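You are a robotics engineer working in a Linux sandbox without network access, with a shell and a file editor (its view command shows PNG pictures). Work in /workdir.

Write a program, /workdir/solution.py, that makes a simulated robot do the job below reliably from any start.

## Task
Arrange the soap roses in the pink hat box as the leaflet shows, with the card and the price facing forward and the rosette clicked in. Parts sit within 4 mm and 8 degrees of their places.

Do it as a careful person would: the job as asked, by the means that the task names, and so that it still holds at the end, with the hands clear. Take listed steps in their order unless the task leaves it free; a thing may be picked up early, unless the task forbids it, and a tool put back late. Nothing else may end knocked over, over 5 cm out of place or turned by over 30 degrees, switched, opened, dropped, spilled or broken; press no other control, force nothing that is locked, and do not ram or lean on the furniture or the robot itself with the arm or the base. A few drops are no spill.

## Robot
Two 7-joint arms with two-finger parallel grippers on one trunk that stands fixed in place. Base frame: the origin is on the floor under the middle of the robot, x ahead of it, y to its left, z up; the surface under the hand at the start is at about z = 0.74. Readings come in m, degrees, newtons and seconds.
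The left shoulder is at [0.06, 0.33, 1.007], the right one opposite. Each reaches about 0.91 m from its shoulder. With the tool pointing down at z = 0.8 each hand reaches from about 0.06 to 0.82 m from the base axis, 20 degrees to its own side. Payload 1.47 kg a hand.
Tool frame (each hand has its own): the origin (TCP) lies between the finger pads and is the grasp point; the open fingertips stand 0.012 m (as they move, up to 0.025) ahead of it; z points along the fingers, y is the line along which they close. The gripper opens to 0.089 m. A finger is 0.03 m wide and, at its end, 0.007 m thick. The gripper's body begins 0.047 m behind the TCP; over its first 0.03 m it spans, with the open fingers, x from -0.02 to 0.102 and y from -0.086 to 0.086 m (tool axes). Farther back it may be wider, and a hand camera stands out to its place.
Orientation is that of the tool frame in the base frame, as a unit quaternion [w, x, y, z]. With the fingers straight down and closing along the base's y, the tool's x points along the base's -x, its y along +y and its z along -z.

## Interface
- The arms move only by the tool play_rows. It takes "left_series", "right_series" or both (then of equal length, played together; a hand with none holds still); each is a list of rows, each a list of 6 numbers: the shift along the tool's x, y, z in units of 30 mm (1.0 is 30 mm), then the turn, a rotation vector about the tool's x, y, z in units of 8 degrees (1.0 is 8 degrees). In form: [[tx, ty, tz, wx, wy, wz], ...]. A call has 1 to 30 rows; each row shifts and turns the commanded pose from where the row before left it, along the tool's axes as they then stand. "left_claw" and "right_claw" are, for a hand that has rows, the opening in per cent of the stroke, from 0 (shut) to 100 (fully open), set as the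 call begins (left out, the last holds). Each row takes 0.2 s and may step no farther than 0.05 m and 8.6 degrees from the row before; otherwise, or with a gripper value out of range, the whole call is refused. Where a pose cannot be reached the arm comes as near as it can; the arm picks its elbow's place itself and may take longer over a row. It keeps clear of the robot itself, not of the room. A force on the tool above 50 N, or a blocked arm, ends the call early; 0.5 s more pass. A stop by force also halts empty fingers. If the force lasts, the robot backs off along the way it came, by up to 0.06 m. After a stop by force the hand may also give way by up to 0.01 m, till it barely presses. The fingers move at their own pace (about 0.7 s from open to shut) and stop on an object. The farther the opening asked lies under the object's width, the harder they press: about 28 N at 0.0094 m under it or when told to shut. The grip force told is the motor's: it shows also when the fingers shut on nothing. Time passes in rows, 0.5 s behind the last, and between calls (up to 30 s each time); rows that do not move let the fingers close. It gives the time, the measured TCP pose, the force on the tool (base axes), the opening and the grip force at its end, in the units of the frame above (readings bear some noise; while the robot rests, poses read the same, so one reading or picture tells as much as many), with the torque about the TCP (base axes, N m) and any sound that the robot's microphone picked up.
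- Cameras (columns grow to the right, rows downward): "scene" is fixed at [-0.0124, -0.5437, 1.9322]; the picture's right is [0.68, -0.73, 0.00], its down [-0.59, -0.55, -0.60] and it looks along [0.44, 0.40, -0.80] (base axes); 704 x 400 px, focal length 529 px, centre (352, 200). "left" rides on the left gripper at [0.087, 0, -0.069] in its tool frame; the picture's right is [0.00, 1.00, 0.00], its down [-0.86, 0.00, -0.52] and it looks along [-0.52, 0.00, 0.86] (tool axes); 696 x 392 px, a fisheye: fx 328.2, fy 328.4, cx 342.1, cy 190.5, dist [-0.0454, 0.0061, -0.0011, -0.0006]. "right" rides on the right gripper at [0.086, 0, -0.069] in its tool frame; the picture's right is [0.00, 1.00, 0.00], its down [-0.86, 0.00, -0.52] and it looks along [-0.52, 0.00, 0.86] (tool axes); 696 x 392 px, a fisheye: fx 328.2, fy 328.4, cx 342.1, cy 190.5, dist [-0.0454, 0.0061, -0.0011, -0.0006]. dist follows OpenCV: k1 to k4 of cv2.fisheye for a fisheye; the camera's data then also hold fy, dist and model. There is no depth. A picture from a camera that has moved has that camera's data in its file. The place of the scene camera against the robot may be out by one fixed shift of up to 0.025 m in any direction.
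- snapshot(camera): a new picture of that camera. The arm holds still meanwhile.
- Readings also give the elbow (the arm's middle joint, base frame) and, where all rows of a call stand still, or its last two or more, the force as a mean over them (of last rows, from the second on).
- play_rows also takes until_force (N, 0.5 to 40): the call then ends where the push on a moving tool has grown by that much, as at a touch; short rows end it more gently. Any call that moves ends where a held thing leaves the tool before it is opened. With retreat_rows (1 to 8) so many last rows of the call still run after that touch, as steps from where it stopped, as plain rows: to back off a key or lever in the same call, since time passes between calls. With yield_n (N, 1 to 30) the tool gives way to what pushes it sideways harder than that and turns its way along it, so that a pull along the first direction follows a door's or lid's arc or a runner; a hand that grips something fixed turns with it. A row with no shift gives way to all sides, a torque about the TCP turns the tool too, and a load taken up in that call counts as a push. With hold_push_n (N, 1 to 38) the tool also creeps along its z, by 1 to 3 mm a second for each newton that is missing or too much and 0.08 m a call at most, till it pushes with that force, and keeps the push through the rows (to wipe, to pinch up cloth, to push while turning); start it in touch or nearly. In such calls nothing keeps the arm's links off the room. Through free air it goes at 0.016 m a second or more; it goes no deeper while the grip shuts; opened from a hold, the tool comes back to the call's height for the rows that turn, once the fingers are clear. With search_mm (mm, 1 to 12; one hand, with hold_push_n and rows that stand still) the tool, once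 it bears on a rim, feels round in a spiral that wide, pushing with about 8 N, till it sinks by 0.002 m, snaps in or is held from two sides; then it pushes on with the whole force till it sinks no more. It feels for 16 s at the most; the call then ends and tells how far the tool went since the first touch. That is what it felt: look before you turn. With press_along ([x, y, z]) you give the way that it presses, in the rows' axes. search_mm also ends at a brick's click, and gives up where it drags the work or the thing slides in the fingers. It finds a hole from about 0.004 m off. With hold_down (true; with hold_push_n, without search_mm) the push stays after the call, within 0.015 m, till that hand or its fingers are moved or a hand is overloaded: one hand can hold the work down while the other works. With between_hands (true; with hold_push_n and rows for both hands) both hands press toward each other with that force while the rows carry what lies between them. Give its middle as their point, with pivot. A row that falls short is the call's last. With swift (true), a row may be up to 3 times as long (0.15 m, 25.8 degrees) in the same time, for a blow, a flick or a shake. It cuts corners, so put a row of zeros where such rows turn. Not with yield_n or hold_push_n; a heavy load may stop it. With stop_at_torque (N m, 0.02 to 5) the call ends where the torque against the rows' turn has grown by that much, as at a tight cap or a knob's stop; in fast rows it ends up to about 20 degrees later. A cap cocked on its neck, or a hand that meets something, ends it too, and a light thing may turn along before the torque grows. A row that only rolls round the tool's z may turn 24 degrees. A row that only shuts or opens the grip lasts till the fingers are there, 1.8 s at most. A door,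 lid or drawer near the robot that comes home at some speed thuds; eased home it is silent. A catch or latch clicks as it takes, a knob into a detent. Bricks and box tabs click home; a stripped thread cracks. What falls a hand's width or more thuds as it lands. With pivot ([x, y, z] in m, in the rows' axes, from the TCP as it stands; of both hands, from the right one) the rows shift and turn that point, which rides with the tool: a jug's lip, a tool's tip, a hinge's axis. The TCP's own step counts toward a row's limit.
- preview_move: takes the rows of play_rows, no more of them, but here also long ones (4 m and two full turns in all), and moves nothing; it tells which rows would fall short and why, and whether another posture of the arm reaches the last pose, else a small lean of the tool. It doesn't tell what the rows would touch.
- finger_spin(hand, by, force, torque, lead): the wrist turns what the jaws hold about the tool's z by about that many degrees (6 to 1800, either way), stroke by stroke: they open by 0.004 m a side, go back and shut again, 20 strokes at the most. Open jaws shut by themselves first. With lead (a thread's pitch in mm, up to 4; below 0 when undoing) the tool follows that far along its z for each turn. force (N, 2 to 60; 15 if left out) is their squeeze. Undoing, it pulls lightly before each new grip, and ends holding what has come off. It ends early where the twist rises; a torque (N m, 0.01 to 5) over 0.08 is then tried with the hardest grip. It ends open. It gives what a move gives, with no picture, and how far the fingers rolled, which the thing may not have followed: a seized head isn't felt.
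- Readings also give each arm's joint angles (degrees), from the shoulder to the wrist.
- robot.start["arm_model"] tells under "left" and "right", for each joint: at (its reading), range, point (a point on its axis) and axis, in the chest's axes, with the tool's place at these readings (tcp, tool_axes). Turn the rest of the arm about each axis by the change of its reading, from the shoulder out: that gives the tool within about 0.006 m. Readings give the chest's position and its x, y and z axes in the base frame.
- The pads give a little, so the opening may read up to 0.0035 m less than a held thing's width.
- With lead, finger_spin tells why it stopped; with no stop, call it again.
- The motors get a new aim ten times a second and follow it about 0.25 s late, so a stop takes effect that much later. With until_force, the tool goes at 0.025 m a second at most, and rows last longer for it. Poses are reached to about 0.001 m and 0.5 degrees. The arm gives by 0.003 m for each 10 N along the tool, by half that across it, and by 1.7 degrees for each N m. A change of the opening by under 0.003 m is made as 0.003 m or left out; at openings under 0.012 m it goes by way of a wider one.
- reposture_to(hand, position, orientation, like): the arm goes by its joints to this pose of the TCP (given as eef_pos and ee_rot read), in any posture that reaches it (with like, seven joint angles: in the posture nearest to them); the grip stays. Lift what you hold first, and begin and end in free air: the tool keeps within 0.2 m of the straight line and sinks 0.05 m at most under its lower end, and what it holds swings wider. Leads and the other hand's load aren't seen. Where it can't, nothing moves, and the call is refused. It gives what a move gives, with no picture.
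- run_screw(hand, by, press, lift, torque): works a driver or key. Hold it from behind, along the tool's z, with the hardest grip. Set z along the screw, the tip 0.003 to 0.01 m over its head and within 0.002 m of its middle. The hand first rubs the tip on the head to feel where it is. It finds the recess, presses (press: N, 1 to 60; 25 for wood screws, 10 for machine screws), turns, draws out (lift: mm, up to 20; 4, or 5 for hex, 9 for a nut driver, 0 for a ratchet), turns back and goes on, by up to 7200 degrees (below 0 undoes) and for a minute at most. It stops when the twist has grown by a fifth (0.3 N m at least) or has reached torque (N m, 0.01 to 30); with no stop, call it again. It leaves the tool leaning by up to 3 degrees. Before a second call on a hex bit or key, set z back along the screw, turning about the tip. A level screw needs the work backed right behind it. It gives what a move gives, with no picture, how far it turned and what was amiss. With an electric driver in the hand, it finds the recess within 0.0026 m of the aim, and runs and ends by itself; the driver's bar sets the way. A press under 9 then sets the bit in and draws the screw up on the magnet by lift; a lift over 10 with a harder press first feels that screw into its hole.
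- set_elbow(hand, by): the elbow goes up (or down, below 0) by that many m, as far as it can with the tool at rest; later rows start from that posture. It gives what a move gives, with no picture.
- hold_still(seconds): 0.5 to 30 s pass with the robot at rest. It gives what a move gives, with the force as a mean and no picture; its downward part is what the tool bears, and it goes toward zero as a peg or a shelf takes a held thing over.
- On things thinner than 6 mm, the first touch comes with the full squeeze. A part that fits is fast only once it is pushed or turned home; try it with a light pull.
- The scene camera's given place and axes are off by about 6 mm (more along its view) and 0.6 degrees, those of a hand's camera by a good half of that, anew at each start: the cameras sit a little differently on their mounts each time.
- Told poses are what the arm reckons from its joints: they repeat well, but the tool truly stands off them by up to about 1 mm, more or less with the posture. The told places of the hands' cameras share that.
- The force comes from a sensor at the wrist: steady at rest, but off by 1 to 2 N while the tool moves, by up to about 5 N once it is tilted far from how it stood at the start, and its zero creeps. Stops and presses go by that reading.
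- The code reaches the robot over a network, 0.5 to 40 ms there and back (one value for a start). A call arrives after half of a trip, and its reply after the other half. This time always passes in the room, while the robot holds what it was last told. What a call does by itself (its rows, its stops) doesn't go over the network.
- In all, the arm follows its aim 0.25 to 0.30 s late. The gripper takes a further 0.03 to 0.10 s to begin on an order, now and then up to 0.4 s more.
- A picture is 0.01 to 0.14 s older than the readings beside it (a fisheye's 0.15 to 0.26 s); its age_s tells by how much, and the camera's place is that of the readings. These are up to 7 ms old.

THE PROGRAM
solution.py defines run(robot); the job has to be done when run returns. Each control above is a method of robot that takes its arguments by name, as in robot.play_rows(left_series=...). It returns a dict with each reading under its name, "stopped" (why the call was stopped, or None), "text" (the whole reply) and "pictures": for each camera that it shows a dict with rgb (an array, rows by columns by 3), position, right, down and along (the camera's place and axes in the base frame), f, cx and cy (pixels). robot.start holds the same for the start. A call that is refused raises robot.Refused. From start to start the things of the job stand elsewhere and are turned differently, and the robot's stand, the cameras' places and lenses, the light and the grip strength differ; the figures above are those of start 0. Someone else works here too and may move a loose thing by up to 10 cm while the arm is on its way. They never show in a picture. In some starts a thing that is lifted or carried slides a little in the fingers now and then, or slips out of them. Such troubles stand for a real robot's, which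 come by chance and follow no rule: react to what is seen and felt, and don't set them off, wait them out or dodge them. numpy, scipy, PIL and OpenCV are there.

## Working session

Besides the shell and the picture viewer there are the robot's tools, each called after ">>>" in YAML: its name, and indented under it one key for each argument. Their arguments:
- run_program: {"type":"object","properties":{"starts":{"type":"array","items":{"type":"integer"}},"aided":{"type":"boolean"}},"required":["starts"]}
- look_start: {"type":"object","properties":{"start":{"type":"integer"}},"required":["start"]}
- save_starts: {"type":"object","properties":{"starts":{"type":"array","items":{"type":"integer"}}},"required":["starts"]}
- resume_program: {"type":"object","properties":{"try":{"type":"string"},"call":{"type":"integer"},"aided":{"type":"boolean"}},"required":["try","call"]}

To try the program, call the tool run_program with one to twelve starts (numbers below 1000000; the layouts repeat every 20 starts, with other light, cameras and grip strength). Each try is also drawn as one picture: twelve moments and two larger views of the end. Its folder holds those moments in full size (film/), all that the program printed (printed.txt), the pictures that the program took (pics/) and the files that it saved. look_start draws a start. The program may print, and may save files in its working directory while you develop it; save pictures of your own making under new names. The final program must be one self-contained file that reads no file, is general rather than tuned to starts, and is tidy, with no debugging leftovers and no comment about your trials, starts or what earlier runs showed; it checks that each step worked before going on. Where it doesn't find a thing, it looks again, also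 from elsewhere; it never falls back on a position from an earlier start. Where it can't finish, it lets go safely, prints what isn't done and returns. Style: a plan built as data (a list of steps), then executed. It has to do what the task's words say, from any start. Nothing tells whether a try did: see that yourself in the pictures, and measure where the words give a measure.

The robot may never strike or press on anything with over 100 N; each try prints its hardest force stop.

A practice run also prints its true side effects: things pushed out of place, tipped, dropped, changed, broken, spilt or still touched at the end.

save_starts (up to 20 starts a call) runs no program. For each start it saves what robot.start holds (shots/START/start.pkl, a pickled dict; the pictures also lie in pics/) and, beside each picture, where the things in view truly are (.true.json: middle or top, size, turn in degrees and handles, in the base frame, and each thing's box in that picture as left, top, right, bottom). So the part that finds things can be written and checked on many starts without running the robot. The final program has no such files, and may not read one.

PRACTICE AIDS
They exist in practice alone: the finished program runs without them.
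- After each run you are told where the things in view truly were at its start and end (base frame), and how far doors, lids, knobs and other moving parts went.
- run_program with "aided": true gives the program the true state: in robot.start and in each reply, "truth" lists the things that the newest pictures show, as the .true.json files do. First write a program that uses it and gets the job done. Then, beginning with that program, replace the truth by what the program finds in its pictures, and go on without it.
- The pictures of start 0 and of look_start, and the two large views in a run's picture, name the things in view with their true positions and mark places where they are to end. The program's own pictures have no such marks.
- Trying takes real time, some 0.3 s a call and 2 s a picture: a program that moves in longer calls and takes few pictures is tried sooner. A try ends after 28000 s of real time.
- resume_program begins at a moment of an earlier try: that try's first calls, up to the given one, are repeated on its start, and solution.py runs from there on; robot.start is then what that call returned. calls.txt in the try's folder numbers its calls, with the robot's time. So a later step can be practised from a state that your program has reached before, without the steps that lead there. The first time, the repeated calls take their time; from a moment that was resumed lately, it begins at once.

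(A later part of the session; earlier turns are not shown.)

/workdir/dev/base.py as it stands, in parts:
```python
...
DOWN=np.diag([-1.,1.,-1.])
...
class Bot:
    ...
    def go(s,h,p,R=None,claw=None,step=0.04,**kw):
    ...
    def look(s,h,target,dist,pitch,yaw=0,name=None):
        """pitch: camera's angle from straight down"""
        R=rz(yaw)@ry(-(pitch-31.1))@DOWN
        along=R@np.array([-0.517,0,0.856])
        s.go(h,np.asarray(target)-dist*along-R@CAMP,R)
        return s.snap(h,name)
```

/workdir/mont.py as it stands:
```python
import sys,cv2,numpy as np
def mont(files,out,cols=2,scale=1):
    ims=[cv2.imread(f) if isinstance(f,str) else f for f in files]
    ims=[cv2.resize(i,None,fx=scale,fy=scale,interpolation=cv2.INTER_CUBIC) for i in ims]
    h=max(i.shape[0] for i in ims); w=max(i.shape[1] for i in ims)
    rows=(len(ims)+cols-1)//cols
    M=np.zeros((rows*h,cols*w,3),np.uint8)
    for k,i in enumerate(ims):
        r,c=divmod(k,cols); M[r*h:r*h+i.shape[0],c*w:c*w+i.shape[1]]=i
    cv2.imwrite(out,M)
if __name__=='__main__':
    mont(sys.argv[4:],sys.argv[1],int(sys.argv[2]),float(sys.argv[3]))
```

>>> run_program:
  starts: [1]
  aided: true

```text
start 1: the program ran to its end; ended at 7 s after 10 calls; force stops 0; side effects: none; picture: runs/003_start1/film.png
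truly, at the start (base frame, m): pink hat box middle [0.604, 0.021, 0.781], turned -100.0 degrees; green foam riser middle [0.58, -0.187, 0.777], turned -90.0 degrees; pink soap rose middle [0.667, -0.217, 0.761], turned 167.0 degrees; cream soap rose middle [0.404, 0.026, 0.759], turned -28.0 degrees; pink soap rose middle [0.699, 0.274, 0.789], turned -90.0 degrees; cream soap rose middle [0.361, 0.423, 0.759], turned -52.0 degrees; pink soap rose middle [0.5, 0.208, 0.789], turned -90.0 degrees; cream soap rose middle [0.632, 0.274, 0.789], turned -90.0 degrees; pink soap rose middle [0.364, 0.163, 0.759], turned -161.0 degrees; cream soap rose middle [0.371, 0.269, 0.759], turned 3.0 degrees; pink soap rose middle [0.759, -0.348, 0.759], turned 135.0 degrees; cream soap rose middle [0.792, 0.409, 0.759], turned -24.0 degrees; red soap rose middle [0.49, 0.471, 0.759], turned 124.0 degrees; red soap rose middle [0.565, 0.341, 0.789], turned -90.0 degrees; red soap rose middle [0.566, 0.208, 0.789], turned -90.0 degrees; red soap rose middle [0.701, 0.208, 0.789], turned -90.0 degrees
truly, at the end (base frame, m): pink hat box middle [0.604, 0.021, 0.781], turned -100.0 degrees; green foam riser middle [0.58, -0.187, 0.777], turned -90.0 degrees; pink soap rose middle [0.667, -0.217, 0.761], turned 167.0 degrees; cream soap rose middle [0.404, 0.026, 0.759], turned -28.0 degrees; pink soap rose middle [0.699, 0.274, 0.789], turned -90.0 degrees; cream soap rose middle [0.361, 0.423, 0.759], turned -52.0 degrees; pink soap rose middle [0.5, 0.208, 0.789], turned -90.0 degrees; cream soap rose middle [0.632, 0.274, 0.789], turned -90.0 degrees; pink soap rose middle [0.364, 0.163, 0.759], turned -161.0 degrees; cream soap rose middle [0.371, 0.269, 0.759], turned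 3.0 degrees; pink soap rose middle [0.759, -0.348, 0.759], turned 135.0 degrees; cream soap rose middle [0.792, 0.409, 0.759], turned -24.0 degrees; red soap rose middle [0.49, 0.471, 0.759], turned 124.0 degrees; red soap rose middle [0.565, 0.341, 0.789], turned -90.0 degrees; red soap rose middle [0.566, 0.208, 0.789], turned -90.0 degrees; red soap rose middle [0.701, 0.208, 0.789], turned -90.0 degrees
left err [-0.3  0.3  0.5] [-0.1146 -0.2292  0.    ] [45.6, -38.6, -42.1, 126.8, -24.8, 84.2, -167.0] [0.0, -0.1, 0.4] 0.0889
t: 1.2
left_eef_pos: [0.3997, 0.4003, 1.0505]
left_ee_rot: [0.002, 0.0, 1.0, -0.001]
left_wrist_force: [0.0, -0.1, 0.4]
left_moment: [0.03, -0.02, 0.0]
left_grip_width: 0.0889
left_grasp_force: 0.0
left_joint angles: [45.6, -38.6, -42.1, 126.8, -24.8, 84.2, -167.0]
left_elbow: [-0.022, 0.4628, 1.26]
right_eef_pos: [0.385, -0.0725, 1.0924]
right_ee_rot: [0.0, 0.0, 1.0, 0.0]
right_wrist_force: [0.1, -0.2, 0.2]
right_moment: [0.02, 0.01, 0.0]
right_grip_width: 0.0889
right_grasp_force: 0.1
right_joint angles: [40.5, -12.2, -1.9, 109.3, -0.4, 82.9, -141.2]
right_elbow: [0.0529, -0.338, 1.3039]
left joints allow a turn about the tool's z of: [60.0, -360.0]
chest position: [-0.0001, -0.0001, 1.007]
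chest axes: [[1.0, 0.0, 0.0], [0.0, 1.0, 0.0], [0.0, 0.0, 1.0]]
dict_keys(['stopped', 'text', 't', 'left_eef_pos', 'left_ee_rot', 'left_wrist_force', 'left_moment', 'left_grip_width', 'left_grasp_force', 'left_joint angles', 'left_elbow', 'right_eef_pos', 'right_ee_rot', 'right_wrist_force', 'right_moment', 'right_grip_width', 'right_grasp_force', 'right_joint angles', 'right_elbow', "left joints allow a turn about the tool's z of", 'chest position', 'chest axes', 'truth', 'pictures']) dict_keys([])
right err [ 0.1611 -0.4    -1.6018] [-0.0942  0.1448 -0.1318] [35.1, 39.4, -3.4, 56.7, -8.6, 68.2, -145.0] [-0.2, 0.3, -1.1] 0.0889
right err [-76.5068 -67.5     26.6843] [ 0.0188  0.0131 -0.1131] [34.9, 58.7, -4.0, 24.8, -6.9, 80.8, -146.5] [-0.4, -0.2, -0.9] 0.0889
right err [-75.1068  22.      25.9843] [ 0.0188 -0.1    -0.1131] [34.8, 59.0, -4.0, 24.4, -6.9, 80.8, -146.6] [-0.3, 0.0, -0.8] 0.0889
right err [-7.4068  8.2     2.1843] [ 0.2449 -0.2131 -0.0754] [24.8, 62.9, -6.3, 21.7, -1.5, 77.8, -157.1] [-0.6, -0.1, -0.9] 0.0889
```

```bash
cd /workdir; ls -R runs/003_start1; cat runs/003_start1/calls.txt; python3 - <<'E'
import cv2,glob
from mont import mont
fs=sorted(glob.glob('runs/003_start1/pics/*right.png'))
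print(fs)
mont([cv2.imread(f)[::-1,::-1] for f in fs[1:]],'v/a.png',2,1.5)
E
```

```text
runs/003_start1:
calls.txt
film
film.png
l0.pkl
l1.pkl
l2.pkl
l3.pkl
pics
printed.txt
s0.pkl
solution.py

runs/003_start1/film:
00_0s.png
01_0s.png
02_0s.png
03_4s.png
04_4s.png
05_4s.png
06_4s.png
07_4s.png
08_4s.png
09_7s.png
10_7s.png
11_7s.png

runs/003_start1/pics:
000_left.json
000_left.png
000_right.json
000_right.png
000_scene.json
000_scene.png
003_right.json
003_right.png
004_scene.json
004_scene.png
006_right.json
006_right.png
008_right.json
008_right.png
010_right.json
010_right.png
1 1.2 s play_rows
2 3.6 s play_rows
3 3.6 s snapshot
4 3.6 s snapshot
5 4.7 s play_rows
6 4.7 s snapshot
7 5.5 s play_rows
8 5.5 s snapshot
9 6.9 s play_rows
10 6.9 s snapshot
['runs/003_start1/pics/000_right.png', 'runs/003_start1/pics/003_right.png', 'runs/003_start1/pics/006_right.png', 'runs/003_start1/pics/008_right.png', 'runs/003_start1/pics/010_right.png']
```

View /workdir/v/a.png

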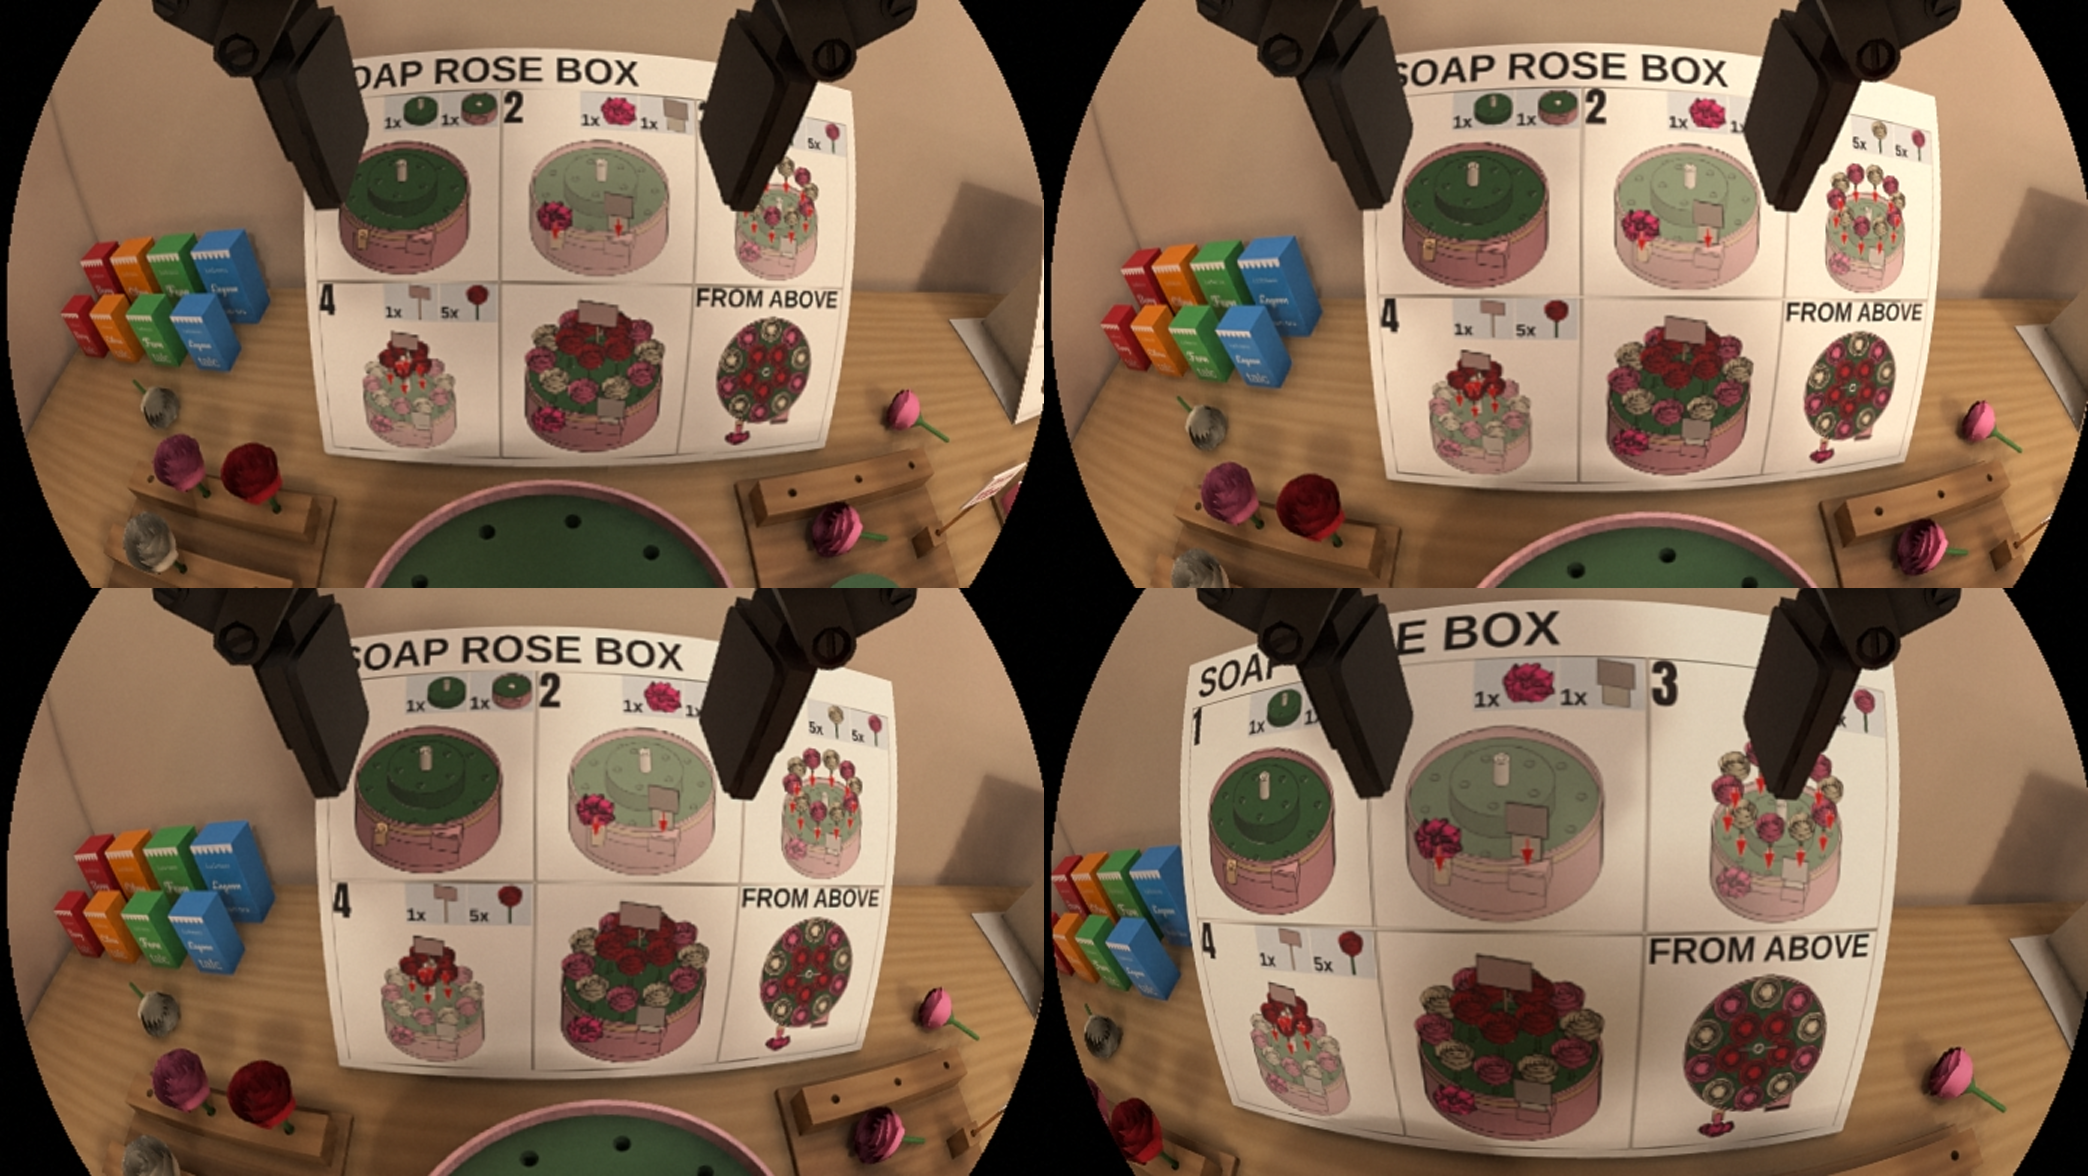

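View /workdir/runs/003_start1/film.png

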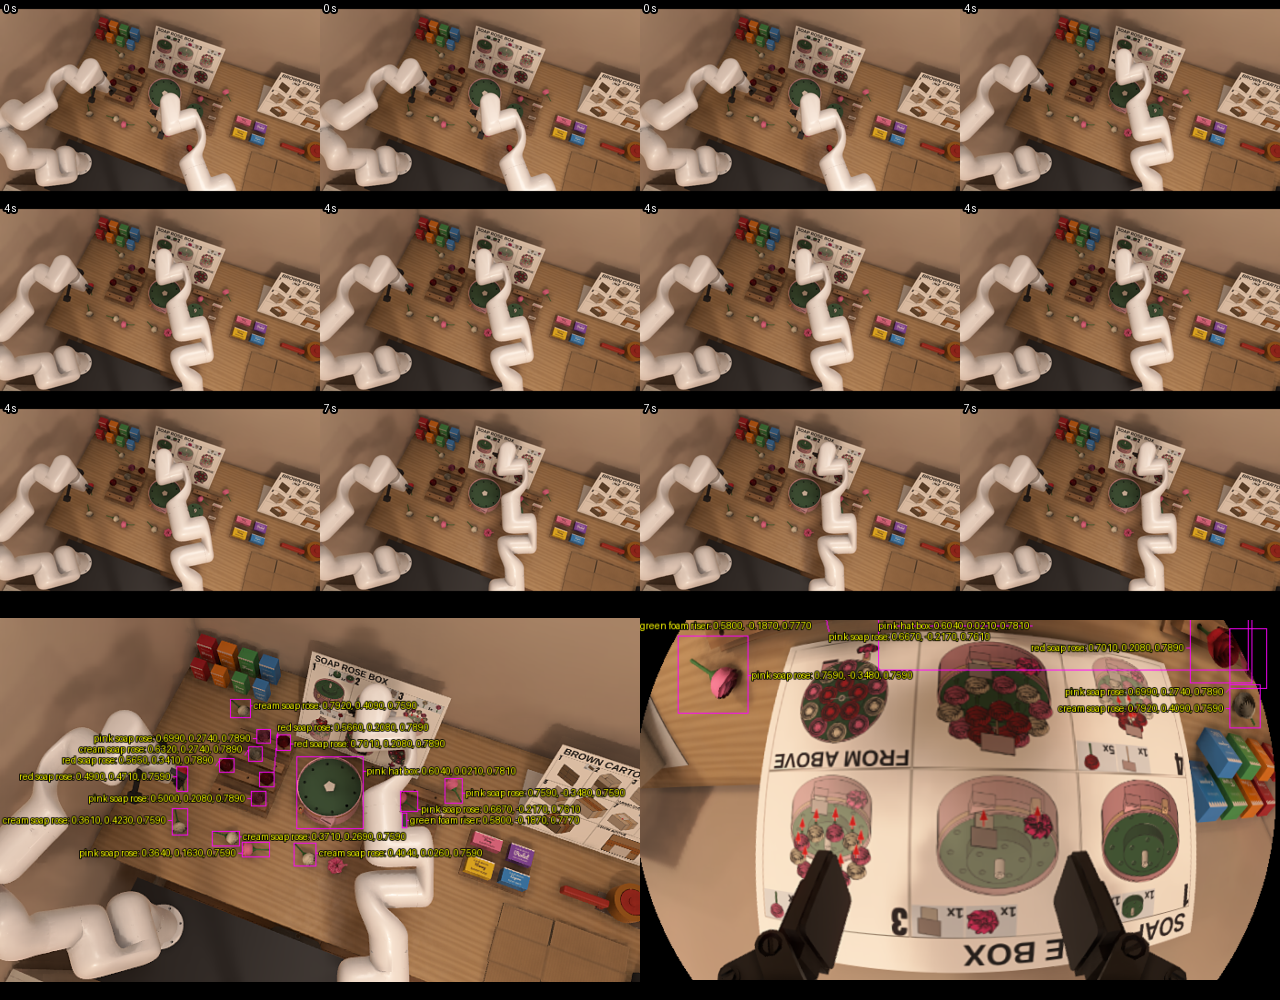

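```bash
cd /workdir; cat > dev/e2.py <<'E'
def run(robot):
    b=Bot(robot)
    r=b.go('left',[0.4,0.45,1.05],DOWN)
    b.look('right',[0.80,-0.09,0.80],0.17,45,name='leaf')
    b.look('right',[0.604,0.021,0.82],0.25,20,name='box0')
    b.look('right',[0.604,0.021,0.82],0.17,10,name='box1')
    b.look('right',[0.52,0.04,0.80],0.17,30,name='box2')
    b.look('right',[0.52,0.04,0.80],0.17,60,name='box3')
    b.go('right',[0.45,-0.1,1.0],DOWN)
    b.look('right',[0.41,-0.075,0.76],0.17,31,name='ros0')
    b.look('right',[0.41,-0.075,0.76],0.17,55,name='ros1')
    b.look('right',[0.41,-0.075,0.76],0.17,55,60,name='ros2')
    b.go('right',[0.45,-0.1,1.0],DOWN)
    b.look('right',[0.58,-0.187,0.78],0.2,31,name='ris0')
    b.look('right',[0.62,-0.29,0.80],0.25,60,name='card0')
    b.look('right',[0.62,-0.29,0.80],0.25,10,name='card1')
    b.look('right',[0.62,-0.29,0.80],0.25,50,60,name='card2')
E
cat dev/base.py dev/e2.py > solution.py
```

```text
(no output)
```

>>> run_program:
  starts: [1]
  aided: true

```text
start 1: the program ran to its end; ended at 27 s after 27 calls; force stops 0; side effects: none; picture: runs/004_start1/film.png
truly, at the start (base frame, m): pink hat box middle [0.604, 0.021, 0.781], turned -100.0 degrees; green foam riser middle [0.58, -0.187, 0.777], turned -90.0 degrees; pink soap rose middle [0.667, -0.217, 0.761], turned 167.0 degrees; cream soap rose middle [0.404, 0.026, 0.759], turned -28.0 degrees; pink soap rose middle [0.699, 0.274, 0.789], turned -90.0 degrees; cream soap rose middle [0.361, 0.423, 0.759], turned -52.0 degrees; pink soap rose middle [0.5, 0.208, 0.789], turned -90.0 degrees; cream soap rose middle [0.632, 0.274, 0.789], turned -90.0 degrees; pink soap rose middle [0.364, 0.163, 0.759], turned -161.0 degrees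; cream soap rose middle [0.371, 0.269, 0.759], turned 3.0 degrees; pink soap rose middle [0.759, -0.348, 0.759], turned 135.0 degrees; cream soap rose middle [0.792, 0.409, 0.759], turned -24.0 degrees; red soap rose middle [0.49, 0.471, 0.759], turned 124.0 degrees; red soap rose middle [0.565, 0.341, 0.789], turned -90.0 degrees; red soap rose middle [0.566, 0.208, 0.789], turned -90.0 degrees; red soap rose middle [0.701, 0.208, 0.789], turned -90.0 degrees
truly, at the end (base frame, m): pink hat box middle [0.536, 0.033, 0.781], turned -101.0 degrees; green foam riser middle [0.58, -0.187, 0.777], turned -90.0 degrees; pink soap rose middle [0.667, -0.217, 0.761], turned 167.0 degrees; cream soap rose middle [0.404, 0.026, 0.759], turned -28.0 degrees; pink soap rose middle [0.699, 0.274, 0.789], turned -90.0 degrees; cream soap rose middle [0.361, 0.423, 0.759], turned -52.0 degrees; pink soap rose middle [0.5, 0.208, 0.789], turned -90.0 degrees; cream soap rose middle [0.632, 0.274, 0.789], turned -90.0 degrees; pink soap rose middle [0.364, 0.163, 0.759], turned -161.0 degrees; cream soap rose middle [0.371, 0.269, 0.759], turned 3.0 degrees; pink soap rose middle [0.759, -0.348, 0.759], turned 135.0 degrees; cream soap rose middle [0.792, 0.409, 0.759], turned -24.0 degrees; red soap rose middle [0.49, 0.471, 0.759], turned 124.0 degrees; red soap rose middle [0.565, 0.341, 0.789], turned -90.0 degrees; red soap rose middle [0.566, 0.208, 0.789], turned -90.0 degrees; red soap rose middle [0.701, 0.208, 0.789], turned -90.0 degrees
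left err [ 0.3 -0.3 -0.8] [-0.1146 -0.1146  0.    ] [52.3, -44.7, -50.5, 123.8, -32.8, 88.5, -167.7] [-0.3, 0.0, -0.1] 0.0889
right err [-0.0685  0.     -0.9453] [ 0.0277  0.3464 -0.2275] [22.7, 59.9, -7.2, 45.2, 1.8, 62.3, -160.7] [-0.5, -0.1, -0.8] 0.0889
right err [-0.8654 -0.4     0.0822] [-0.2169 -0.3171  0.1362] [31.3, 48.2, 0.1, 44.3, 5.4, 96.7, -148.5] [0.2, 0.1, 0.1] 0.0889
right err [-30.3502  -0.6     57.81  ] [ 0.2675 -7.7741  0.1835] [30.1, 64.6, 0.3, 18.3, 6.9, 108.5, -148.5] [0.1, 0.2, 0.8] 0.0889
right err [-0.8792 -0.4    -0.4326] [-0.2292 -0.0687  0.0022] [40.3, 28.5, -1.9, 93.5, 1.6, 58.9, -142.3] [0.4, -0.2, 0.0] 0.0889
right err [ 0.7977  0.     -0.5188] [ 0.3077  0.2994 -0.2757] [59.4, 15.5, -15.1, 122.8, -38.0, 26.5, -102.1] [-0.7, 0.2, -1.3] 0.0889
right err [-0.5  0.7  0.3] [-0.1146  0.      0.1146] [45.5, -4.5, -14.3, 116.2, -1.3, 68.1, -148.4] [0.0, -0.2, 0.4] 0.0889
right err [ 0.7564 -0.9    -0.1223] [-0.3437  0.1292  0.1149] [46.5, 4.9, -10.5, 134.9, 1.1, 40.7, -144.9] [-0.1, 0.2, 0.3] 0.0889
right err [-0.3278  0.     -0.0956] [ 0.1358 -0.2255 -0.0884] [46.3, -4.1, -6.3, 152.2, -51.6, 20.0, -92.7] [-0.5, 0.1, -0.5] 0.0889
right err [ 0.4361  0.2486 -0.3956] [ 0.1401  0.1423 -0.1207] [106.6, -26.0, -87.9, 155.4, -50.5, 12.0, -176.5] [-0.3, -1.1, -2.1] 0.0889
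right err [0.3 0.  0.3] [-0.1146  0.     -0.3438] [105.5, -13.6, -69.4, 115.8, -13.7, 69.7, -138.2] [0.0, 0.0, 0.1] 0.0889
right err [ 0.8216  1.     -0.0293] [-0.2289 -0.2146  0.344 ] [141.5, -29.3, -118.1, 110.5, -30.6, 58.6, -143.3] [0.2, 0.1, -0.1] 0.0889
right err [-0.6979  0.1    -0.082 ] [0.2218 0.0775 0.0572] [59.7, -19.2, -58.9, 148.5, -53.0, 19.0, -134.6] [-0.6, 0.3, -1.2] 0.0889
right err [-0.1158 -0.6     0.0319] [ 0.0707  0.1041 -0.2463] [160.2, -53.0, -129.2, 52.5, -31.3, 108.2, -160.7] [-0.2, 0.0, 0.8] 0.0889
right err [21.1066 26.902   9.3651] [ -7.5748  13.4402 -21.3851] [124.6, -97.4, -59.0, 98.1, -88.1, 117.0, -175.3] [0.1, 0.0, -0.9] 0.0889
```

```bash
cd /workdir; cat > tools.py <<'E'
import pickle,cv2,numpy as np,glob,json
from mont import mont
def load(run,name):
    r=pickle.load(open(glob.glob(f'/workdir/runs/{run}*/{name}.pkl')[0],'rb'))
    return r
def pic(run,name):
    r=load(run,name); return list(r['pictures'].values())[0]
def bgr(p): return np.ascontiguousarray(p['rgb'][:,:,::-1])
def project(p,X):
    X=np.asarray(X,float)-p['position']
    x,y,z=X@p['right'],X@p['down'],X@p['along']
    if 'dist' not in p: return np.stack([p['f']*x/z+p['cx'],p['f']*y/z+p['cy']],-1)
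    r=np.hypot(x,y)+1e-12; t=np.arctan2(r,z); k=p['dist']
    d=t*(1+k[0]*t**2+k[1]*t**4+k[2]*t**6+k[3]*t**8)
    return np.stack([p['f']*d*x/r+p['cx'],p['fy']*d*y/r+p['cy']],-1)
def ray(p,uv):
    uv=np.asarray(uv,float)
    x=(uv[...,0]-p['cx'])/p['f']; y=(uv[...,1]-p['cy'])/p.get('fy',p['f'])
    if 'dist' in p:
        d=np.hypot(x,y)+1e-12; t=d.copy(); k=p['dist']
        for _ in range(8): t=d/(1+k[0]*t**2+k[1]*t**4+k[2]*t**6+k[3]*t**8)
        v=np.stack([np.sin(t)*x/d,np.sin(t)*y/d,np.cos(t)],-1)
    else:
        v=np.stack([x,y,np.ones_like(x)],-1); v/=np.linalg.norm(v,axis=-1,keepdims=True)
    return v@np.array([p['right'],p['down'],p['along']])
def onz(p,uv,z):
    d=ray(p,uv); return p['position']+d*((z-p['position'][2])/d[...,2])[...,None]
def tri(obs):
    A=np.zeros((3,3));b=np.zeros(3)
    for p,uv in obs:
        d=ray(p,uv); M=np.eye(3)-np.outer(d,d); A+=M; b+=M@p['position']
    X=np.linalg.solve(A,b)
    return X,[float(np.linalg.norm(project(p,X)-uv).round(1)) for p,uv in obs]
def plane(p,c,ex,ey,half,res):
    n=int(2*half/res); g=(np.arange(n)-n/2)*res
    X=np.asarray(c)+g[None,:,None]*np.asarray(ex)+g[:,None,None]*np.asarray(ey)
    uv=project(p,X).astype(np.float32)
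    return cv2.remap(bgr(p),uv[...,0],uv[...,1],cv2.INTER_CUBIC)
def ortho(p,c,half,res): return plane(p,c,[0,-1,0],[-1,0,0],half,res)
def crop(p,u,v,w,h=None,s=4,grid=True,gain=1):
    h=h or w
    im=bgr(p) if isinstance(p,dict) else p
    M=np.float32([[s,0,-(u-w/2)*s],[0,s,-(v-h/2)*s]])
    o=cv2.warpAffine(im,M,(int(w*s),int(h*s)),flags=cv2.INTER_CUBIC)
    o=np.clip(o*float(gain),0,255).astype(np.uint8)
    if grid:
        for x in range(int(np.ceil((u-w/2)/20))*20,int(u+w/2),20):
            X=int((x-u+w/2)*s); cv2.line(o,(X,0),(X,8),(255,255,0),1); cv2.putText(o,str(x),(X-12,20),0,0.4,(255,255,0),1)
        for y in range(int(np.ceil((v-h/2)/20))*20,int(v+h/2),20):
            Y=int((y-v+h/2)*s); cv2.line(o,(0,Y),(8,Y),(255,255,0),1); cv2.putText(o,str(y),(10,Y+4),0,0.4,(255,255,0),1)
    return o
np.set_printoptions(precision=4,suppress=True,linewidth=200)
E
python3 - <<'E'
from tools import *
N='leaf box0 box1 box2 box3 ros0 ros1 ros2 ris0 card0 card1 card2'.split()
mont([bgr(pic('004',n))[::-1,::-1] for n in N],'v/a.png',3,1)
for n in N: print(n,[(t['name'],t['centre']) for t in load('004',n)['truth'] if 'rose' not in t['name'] or 'soap' not in t['name']])
print(load('004','card0')['truth'])
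E
```

```text
leaf [('pink hat box', [0.604, 0.021, 0.781]), ('green foam riser', [0.58, -0.187, 0.777])]
box0 [('pink hat box', [0.604, 0.021, 0.781]), ('green foam riser', [0.58, -0.187, 0.777])]
box1 [('pink hat box', [0.604, 0.021, 0.781]), ('green foam riser', [0.58, -0.187, 0.777])]
box2 [('pink hat box', [0.561, 0.029, 0.781]), ('green foam riser', [0.58, -0.187, 0.777])]
box3 [('pink hat box', [0.536, 0.033, 0.781]), ('green foam riser', [0.58, -0.187, 0.777])]
ros0 [('pink hat box', [0.536, 0.033, 0.781]), ('green foam riser', [0.58, -0.187, 0.777])]
ros1 [('pink hat box', [0.536, 0.033, 0.781]), ('green foam riser', [0.58, -0.187, 0.777])]
ros2 [('pink hat box', [0.536, 0.033, 0.781]), ('green foam riser', [0.58, -0.187, 0.777])]
ris0 [('pink hat box', [0.536, 0.033, 0.781]), ('green foam riser', [0.58, -0.187, 0.777])]
card0 [('pink hat box', [0.536, 0.033, 0.781]), ('green foam riser', [0.58, -0.187, 0.777])]
card1 [('pink hat box', [0.536, 0.033, 0.781]), ('green foam riser', [0.58, -0.187, 0.777])]
card2 [('pink hat box', [0.536, 0.033, 0.781]), ('green foam riser', [0.58, -0.187, 0.777])]
[{'name': 'pink hat box', 'centre': [0.536, 0.033, 0.781], 'size': [0.197, 0.211, 0.082], 'yaw': -101.0, 'tilt': 0, 'foot_top_z': [0.74, 0.822]}, {'name': 'green foam riser', 'centre': [0.58, -0.187, 0.777], 'size': [0.103, 0.104, 0.058], 'yaw': -90.0, 'tilt': 0, 'foot_top_z': [0.748, 0.806]}, {'name': 'pink soap rose', 'centre': [0.667, -0.217, 0.761], 'size': [0.04, 0.039, 0.082], 'yaw': 167.0, 'tilt': 75, 'foot_top_z': [0.731, 0.79]}, {'name': 'cream soap rose', 'centre': [0.404, 0.026, 0.759], 'size': [0.04, 0.039, 0.082], 'yaw': -28.0, 'tilt': 90, 'foot_top_z': [0.74, 0.779]}, {'name': 'pink soap rose', 'centre': [0.699, 0.274, 0.789], 'size': [0.04, 0.039, 0.082],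 'yaw': -90.0, 'tilt': 2, 'foot_top_z': [0.747, 0.831]}, {'name': 'cream soap rose', 'centre': [0.361, 0.423, 0.759], 'size': [0.04, 0.039, 0.082], 'yaw': -52.0, 'tilt': 90, 'foot_top_z': [0.74, 0.779]}, {'name': 'pink soap rose', 'centre': [0.5, 0.208, 0.789], 'size': [0.04, 0.039, 0.082], 'yaw': -90.0, 'tilt': 2, 'foot_top_z': [0.747, 0.831]}, {'name': 'cream soap rose', 'centre': [0.632, 0.274, 0.789], 'size': [0.04, 0.039, 0.082], 'yaw': -90.0, 'tilt': 2, 'foot_top_z': [0.747, 0.831]}, {'name': 'pink soap rose', 'centre': [0.364, 0.163, 0.759], 'size': [0.04, 0.039, 0.082], 'yaw': -161.0, 'tilt': 90, 'foot_top_z': [0.74, 0.779]}, {'name': 'cream soap rose', 'centre': [0.371, 0.269, 0.759], 'size': [0.04, 0.039, 0.082], 'yaw': 3.0, 'tilt': 90, 'foot_top_z': [0.74, 0.779]}, {'name': 'pink soap rose', 'centre': [0.759, -0.348, 0.759], 'size': [0.04, 0.039, 0.082], 'yaw': 135.0, 'tilt': 90, 'foot_top_z': [0.74, 0.779]}, {'name': 'cream soap rose', 'centre': [0.792, 0.409, 0.759], 'size': [0.04, 0.039, 0.082], 'yaw': -24.0, 'tilt': 90, 'foot_top_z': [0.74, 0.779]}, {'name': 'red soap rose', 'centre': [0.49, 0.471, 0.759], 'size': [0.04, 0.039, 0.082], 'yaw': 124.0, 'tilt': 90, 'foot_top_z': [0.74, 0.779]}, {'name': 'red soap rose', 'centre': [0.565, 0.341, 0.789], 'size': [0.04, 0.039, 0.082], 'yaw': -90.0, 'tilt': 2, 'foot_top_z': [0.747, 0.831]}, {'name': 'red soap rose', 'centre': [0.566, 0.208, 0.789], 'size': [0.04, 0.039, 0.082], 'yaw': -90.0, 'tilt': 2, 'foot_top_z': [0.747, 0.831]}, {'name': 'red soap rose', 'centre': [0.701, 0.208, 0.789], 'size': [0.04, 0.039, 0.082], 'yaw': -90.0, 'tilt': 3, 'foot_top_z': [0.747, 0.831]}]
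```

View /workdir/v/a.png

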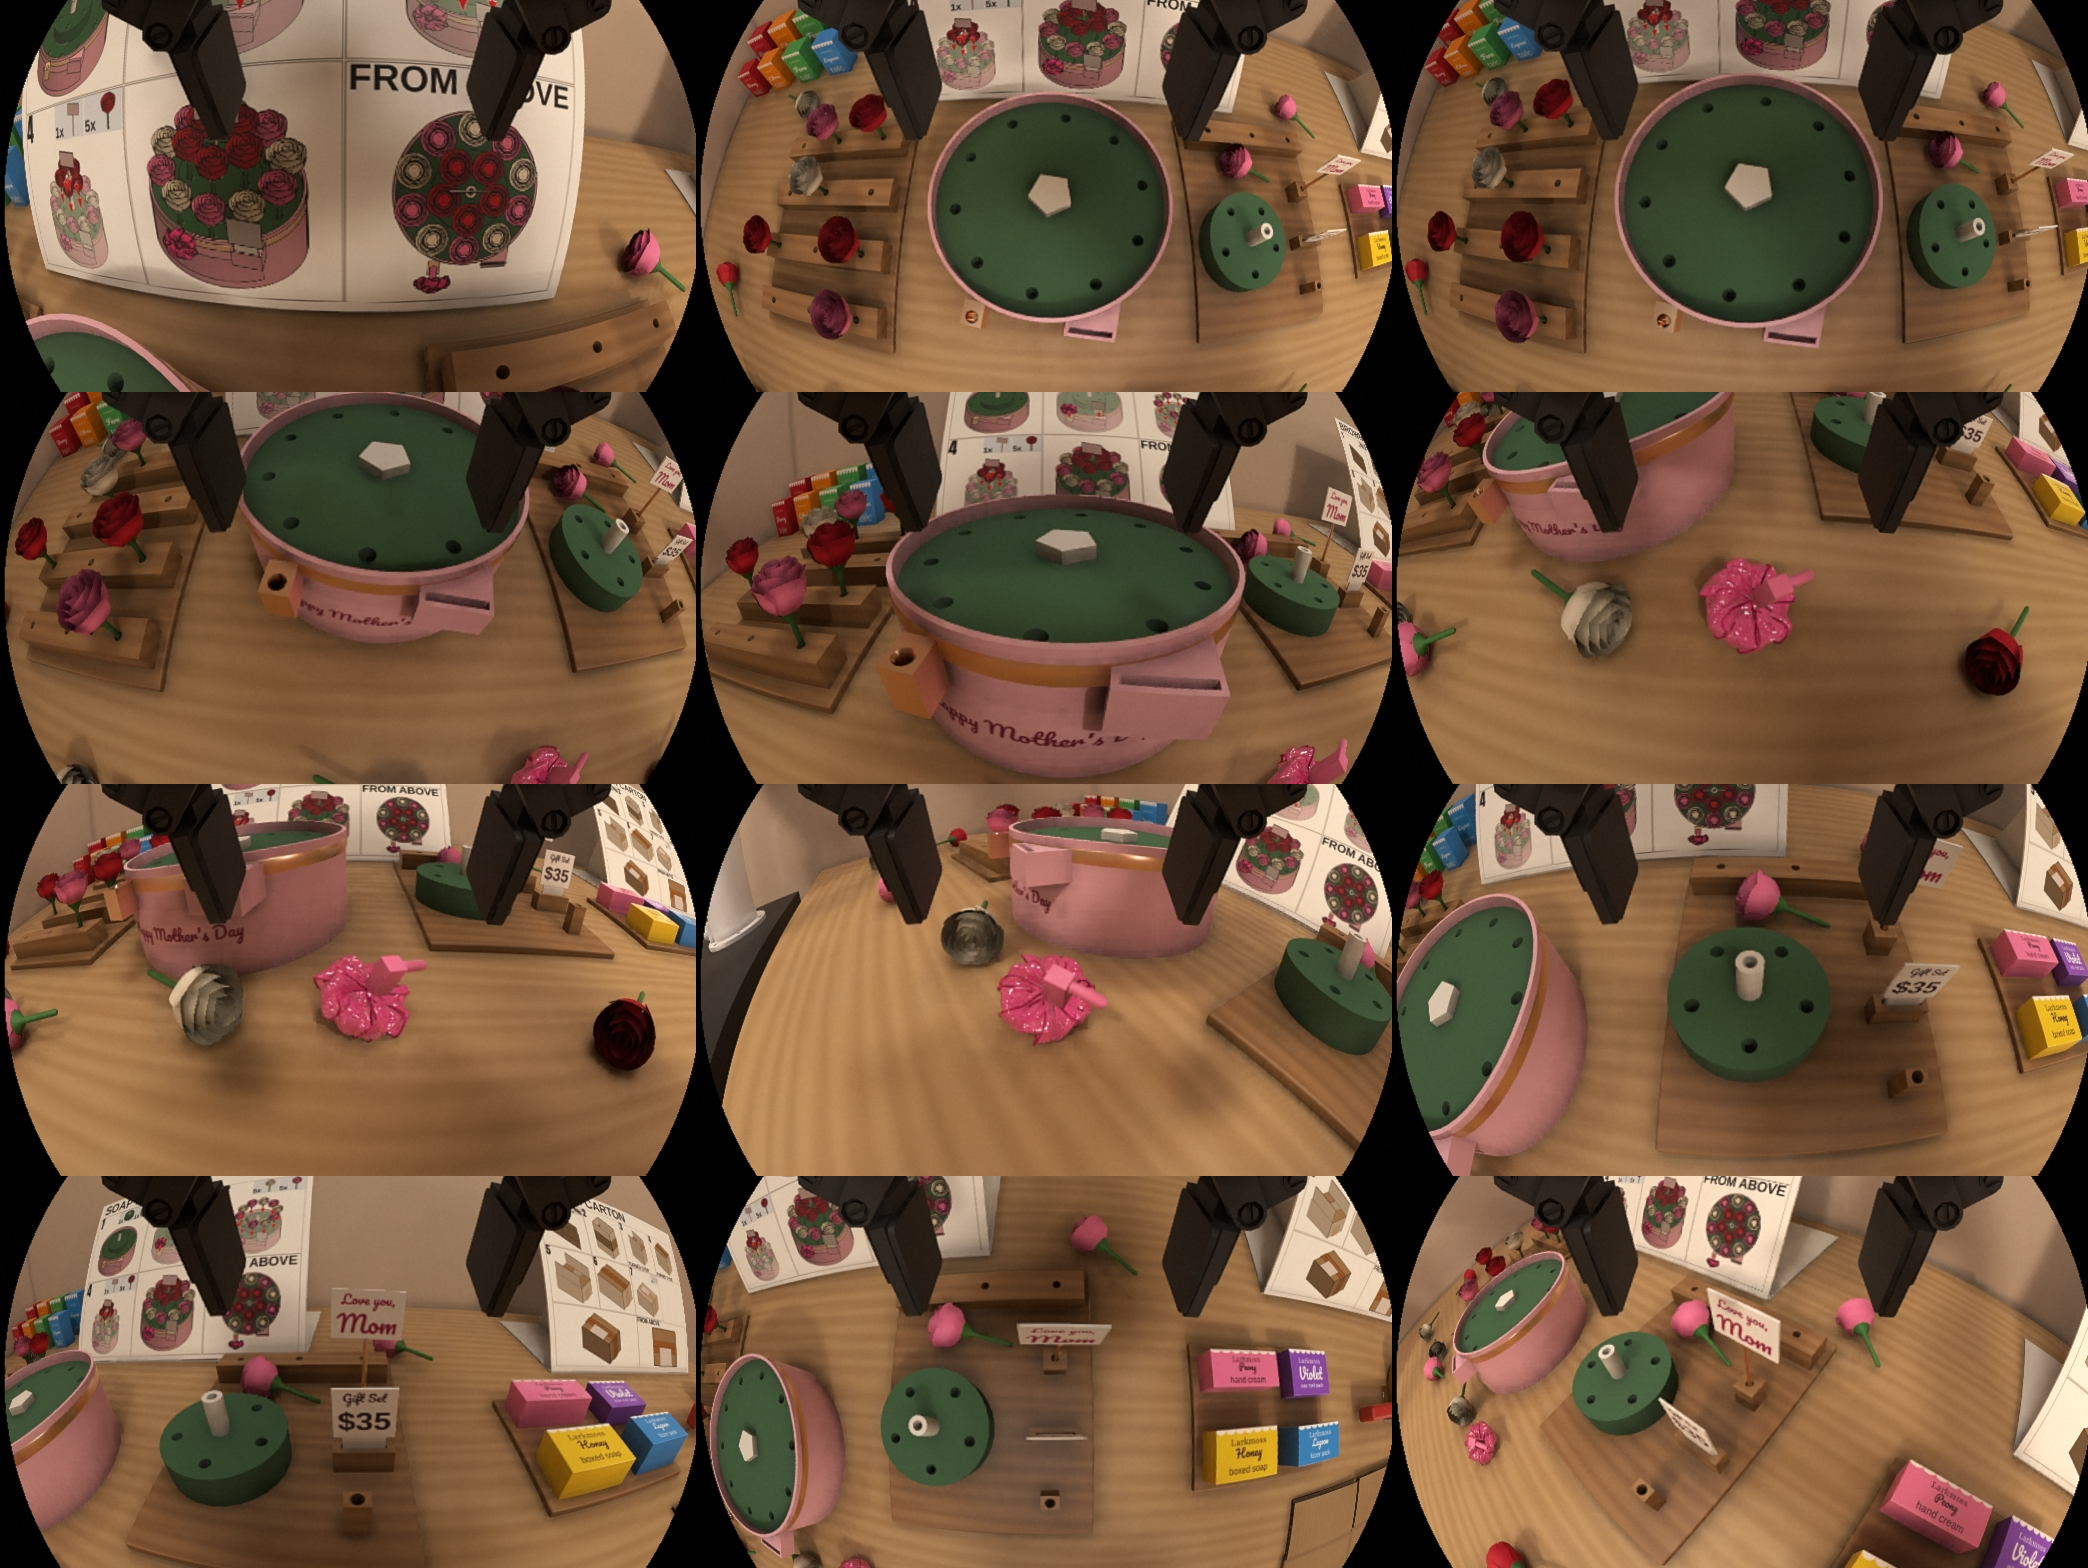

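```bash
cd /workdir; python3 - <<'E'
from tools import *
ims=[]
for s in range(20):
    d=pickle.load(open(f'shots/{s}/start.pkl','rb'))
    p=d['pictures']['right']
    n=420;res=0.0014
    g=np.stack(np.meshgrid(0.85-np.arange(420)*res,0.2-np.arange(520)*res,indexing='ij'),-1)
    X=np.concatenate([g,np.full(g.shape[:2]+(1,),0.76)],-1)
    uv=project(p,X).astype(np.float32)
    im=cv2.remap(bgr(p),uv[...,0],uv[...,1],cv2.INTER_CUBIC)
    cv2.putText(im,str(s),(5,25),0,0.9,(255,255,0),2)
    ims.append(im)
mont(ims,'v/a.png',5,0.8)
E
```

```text
(no output)
```

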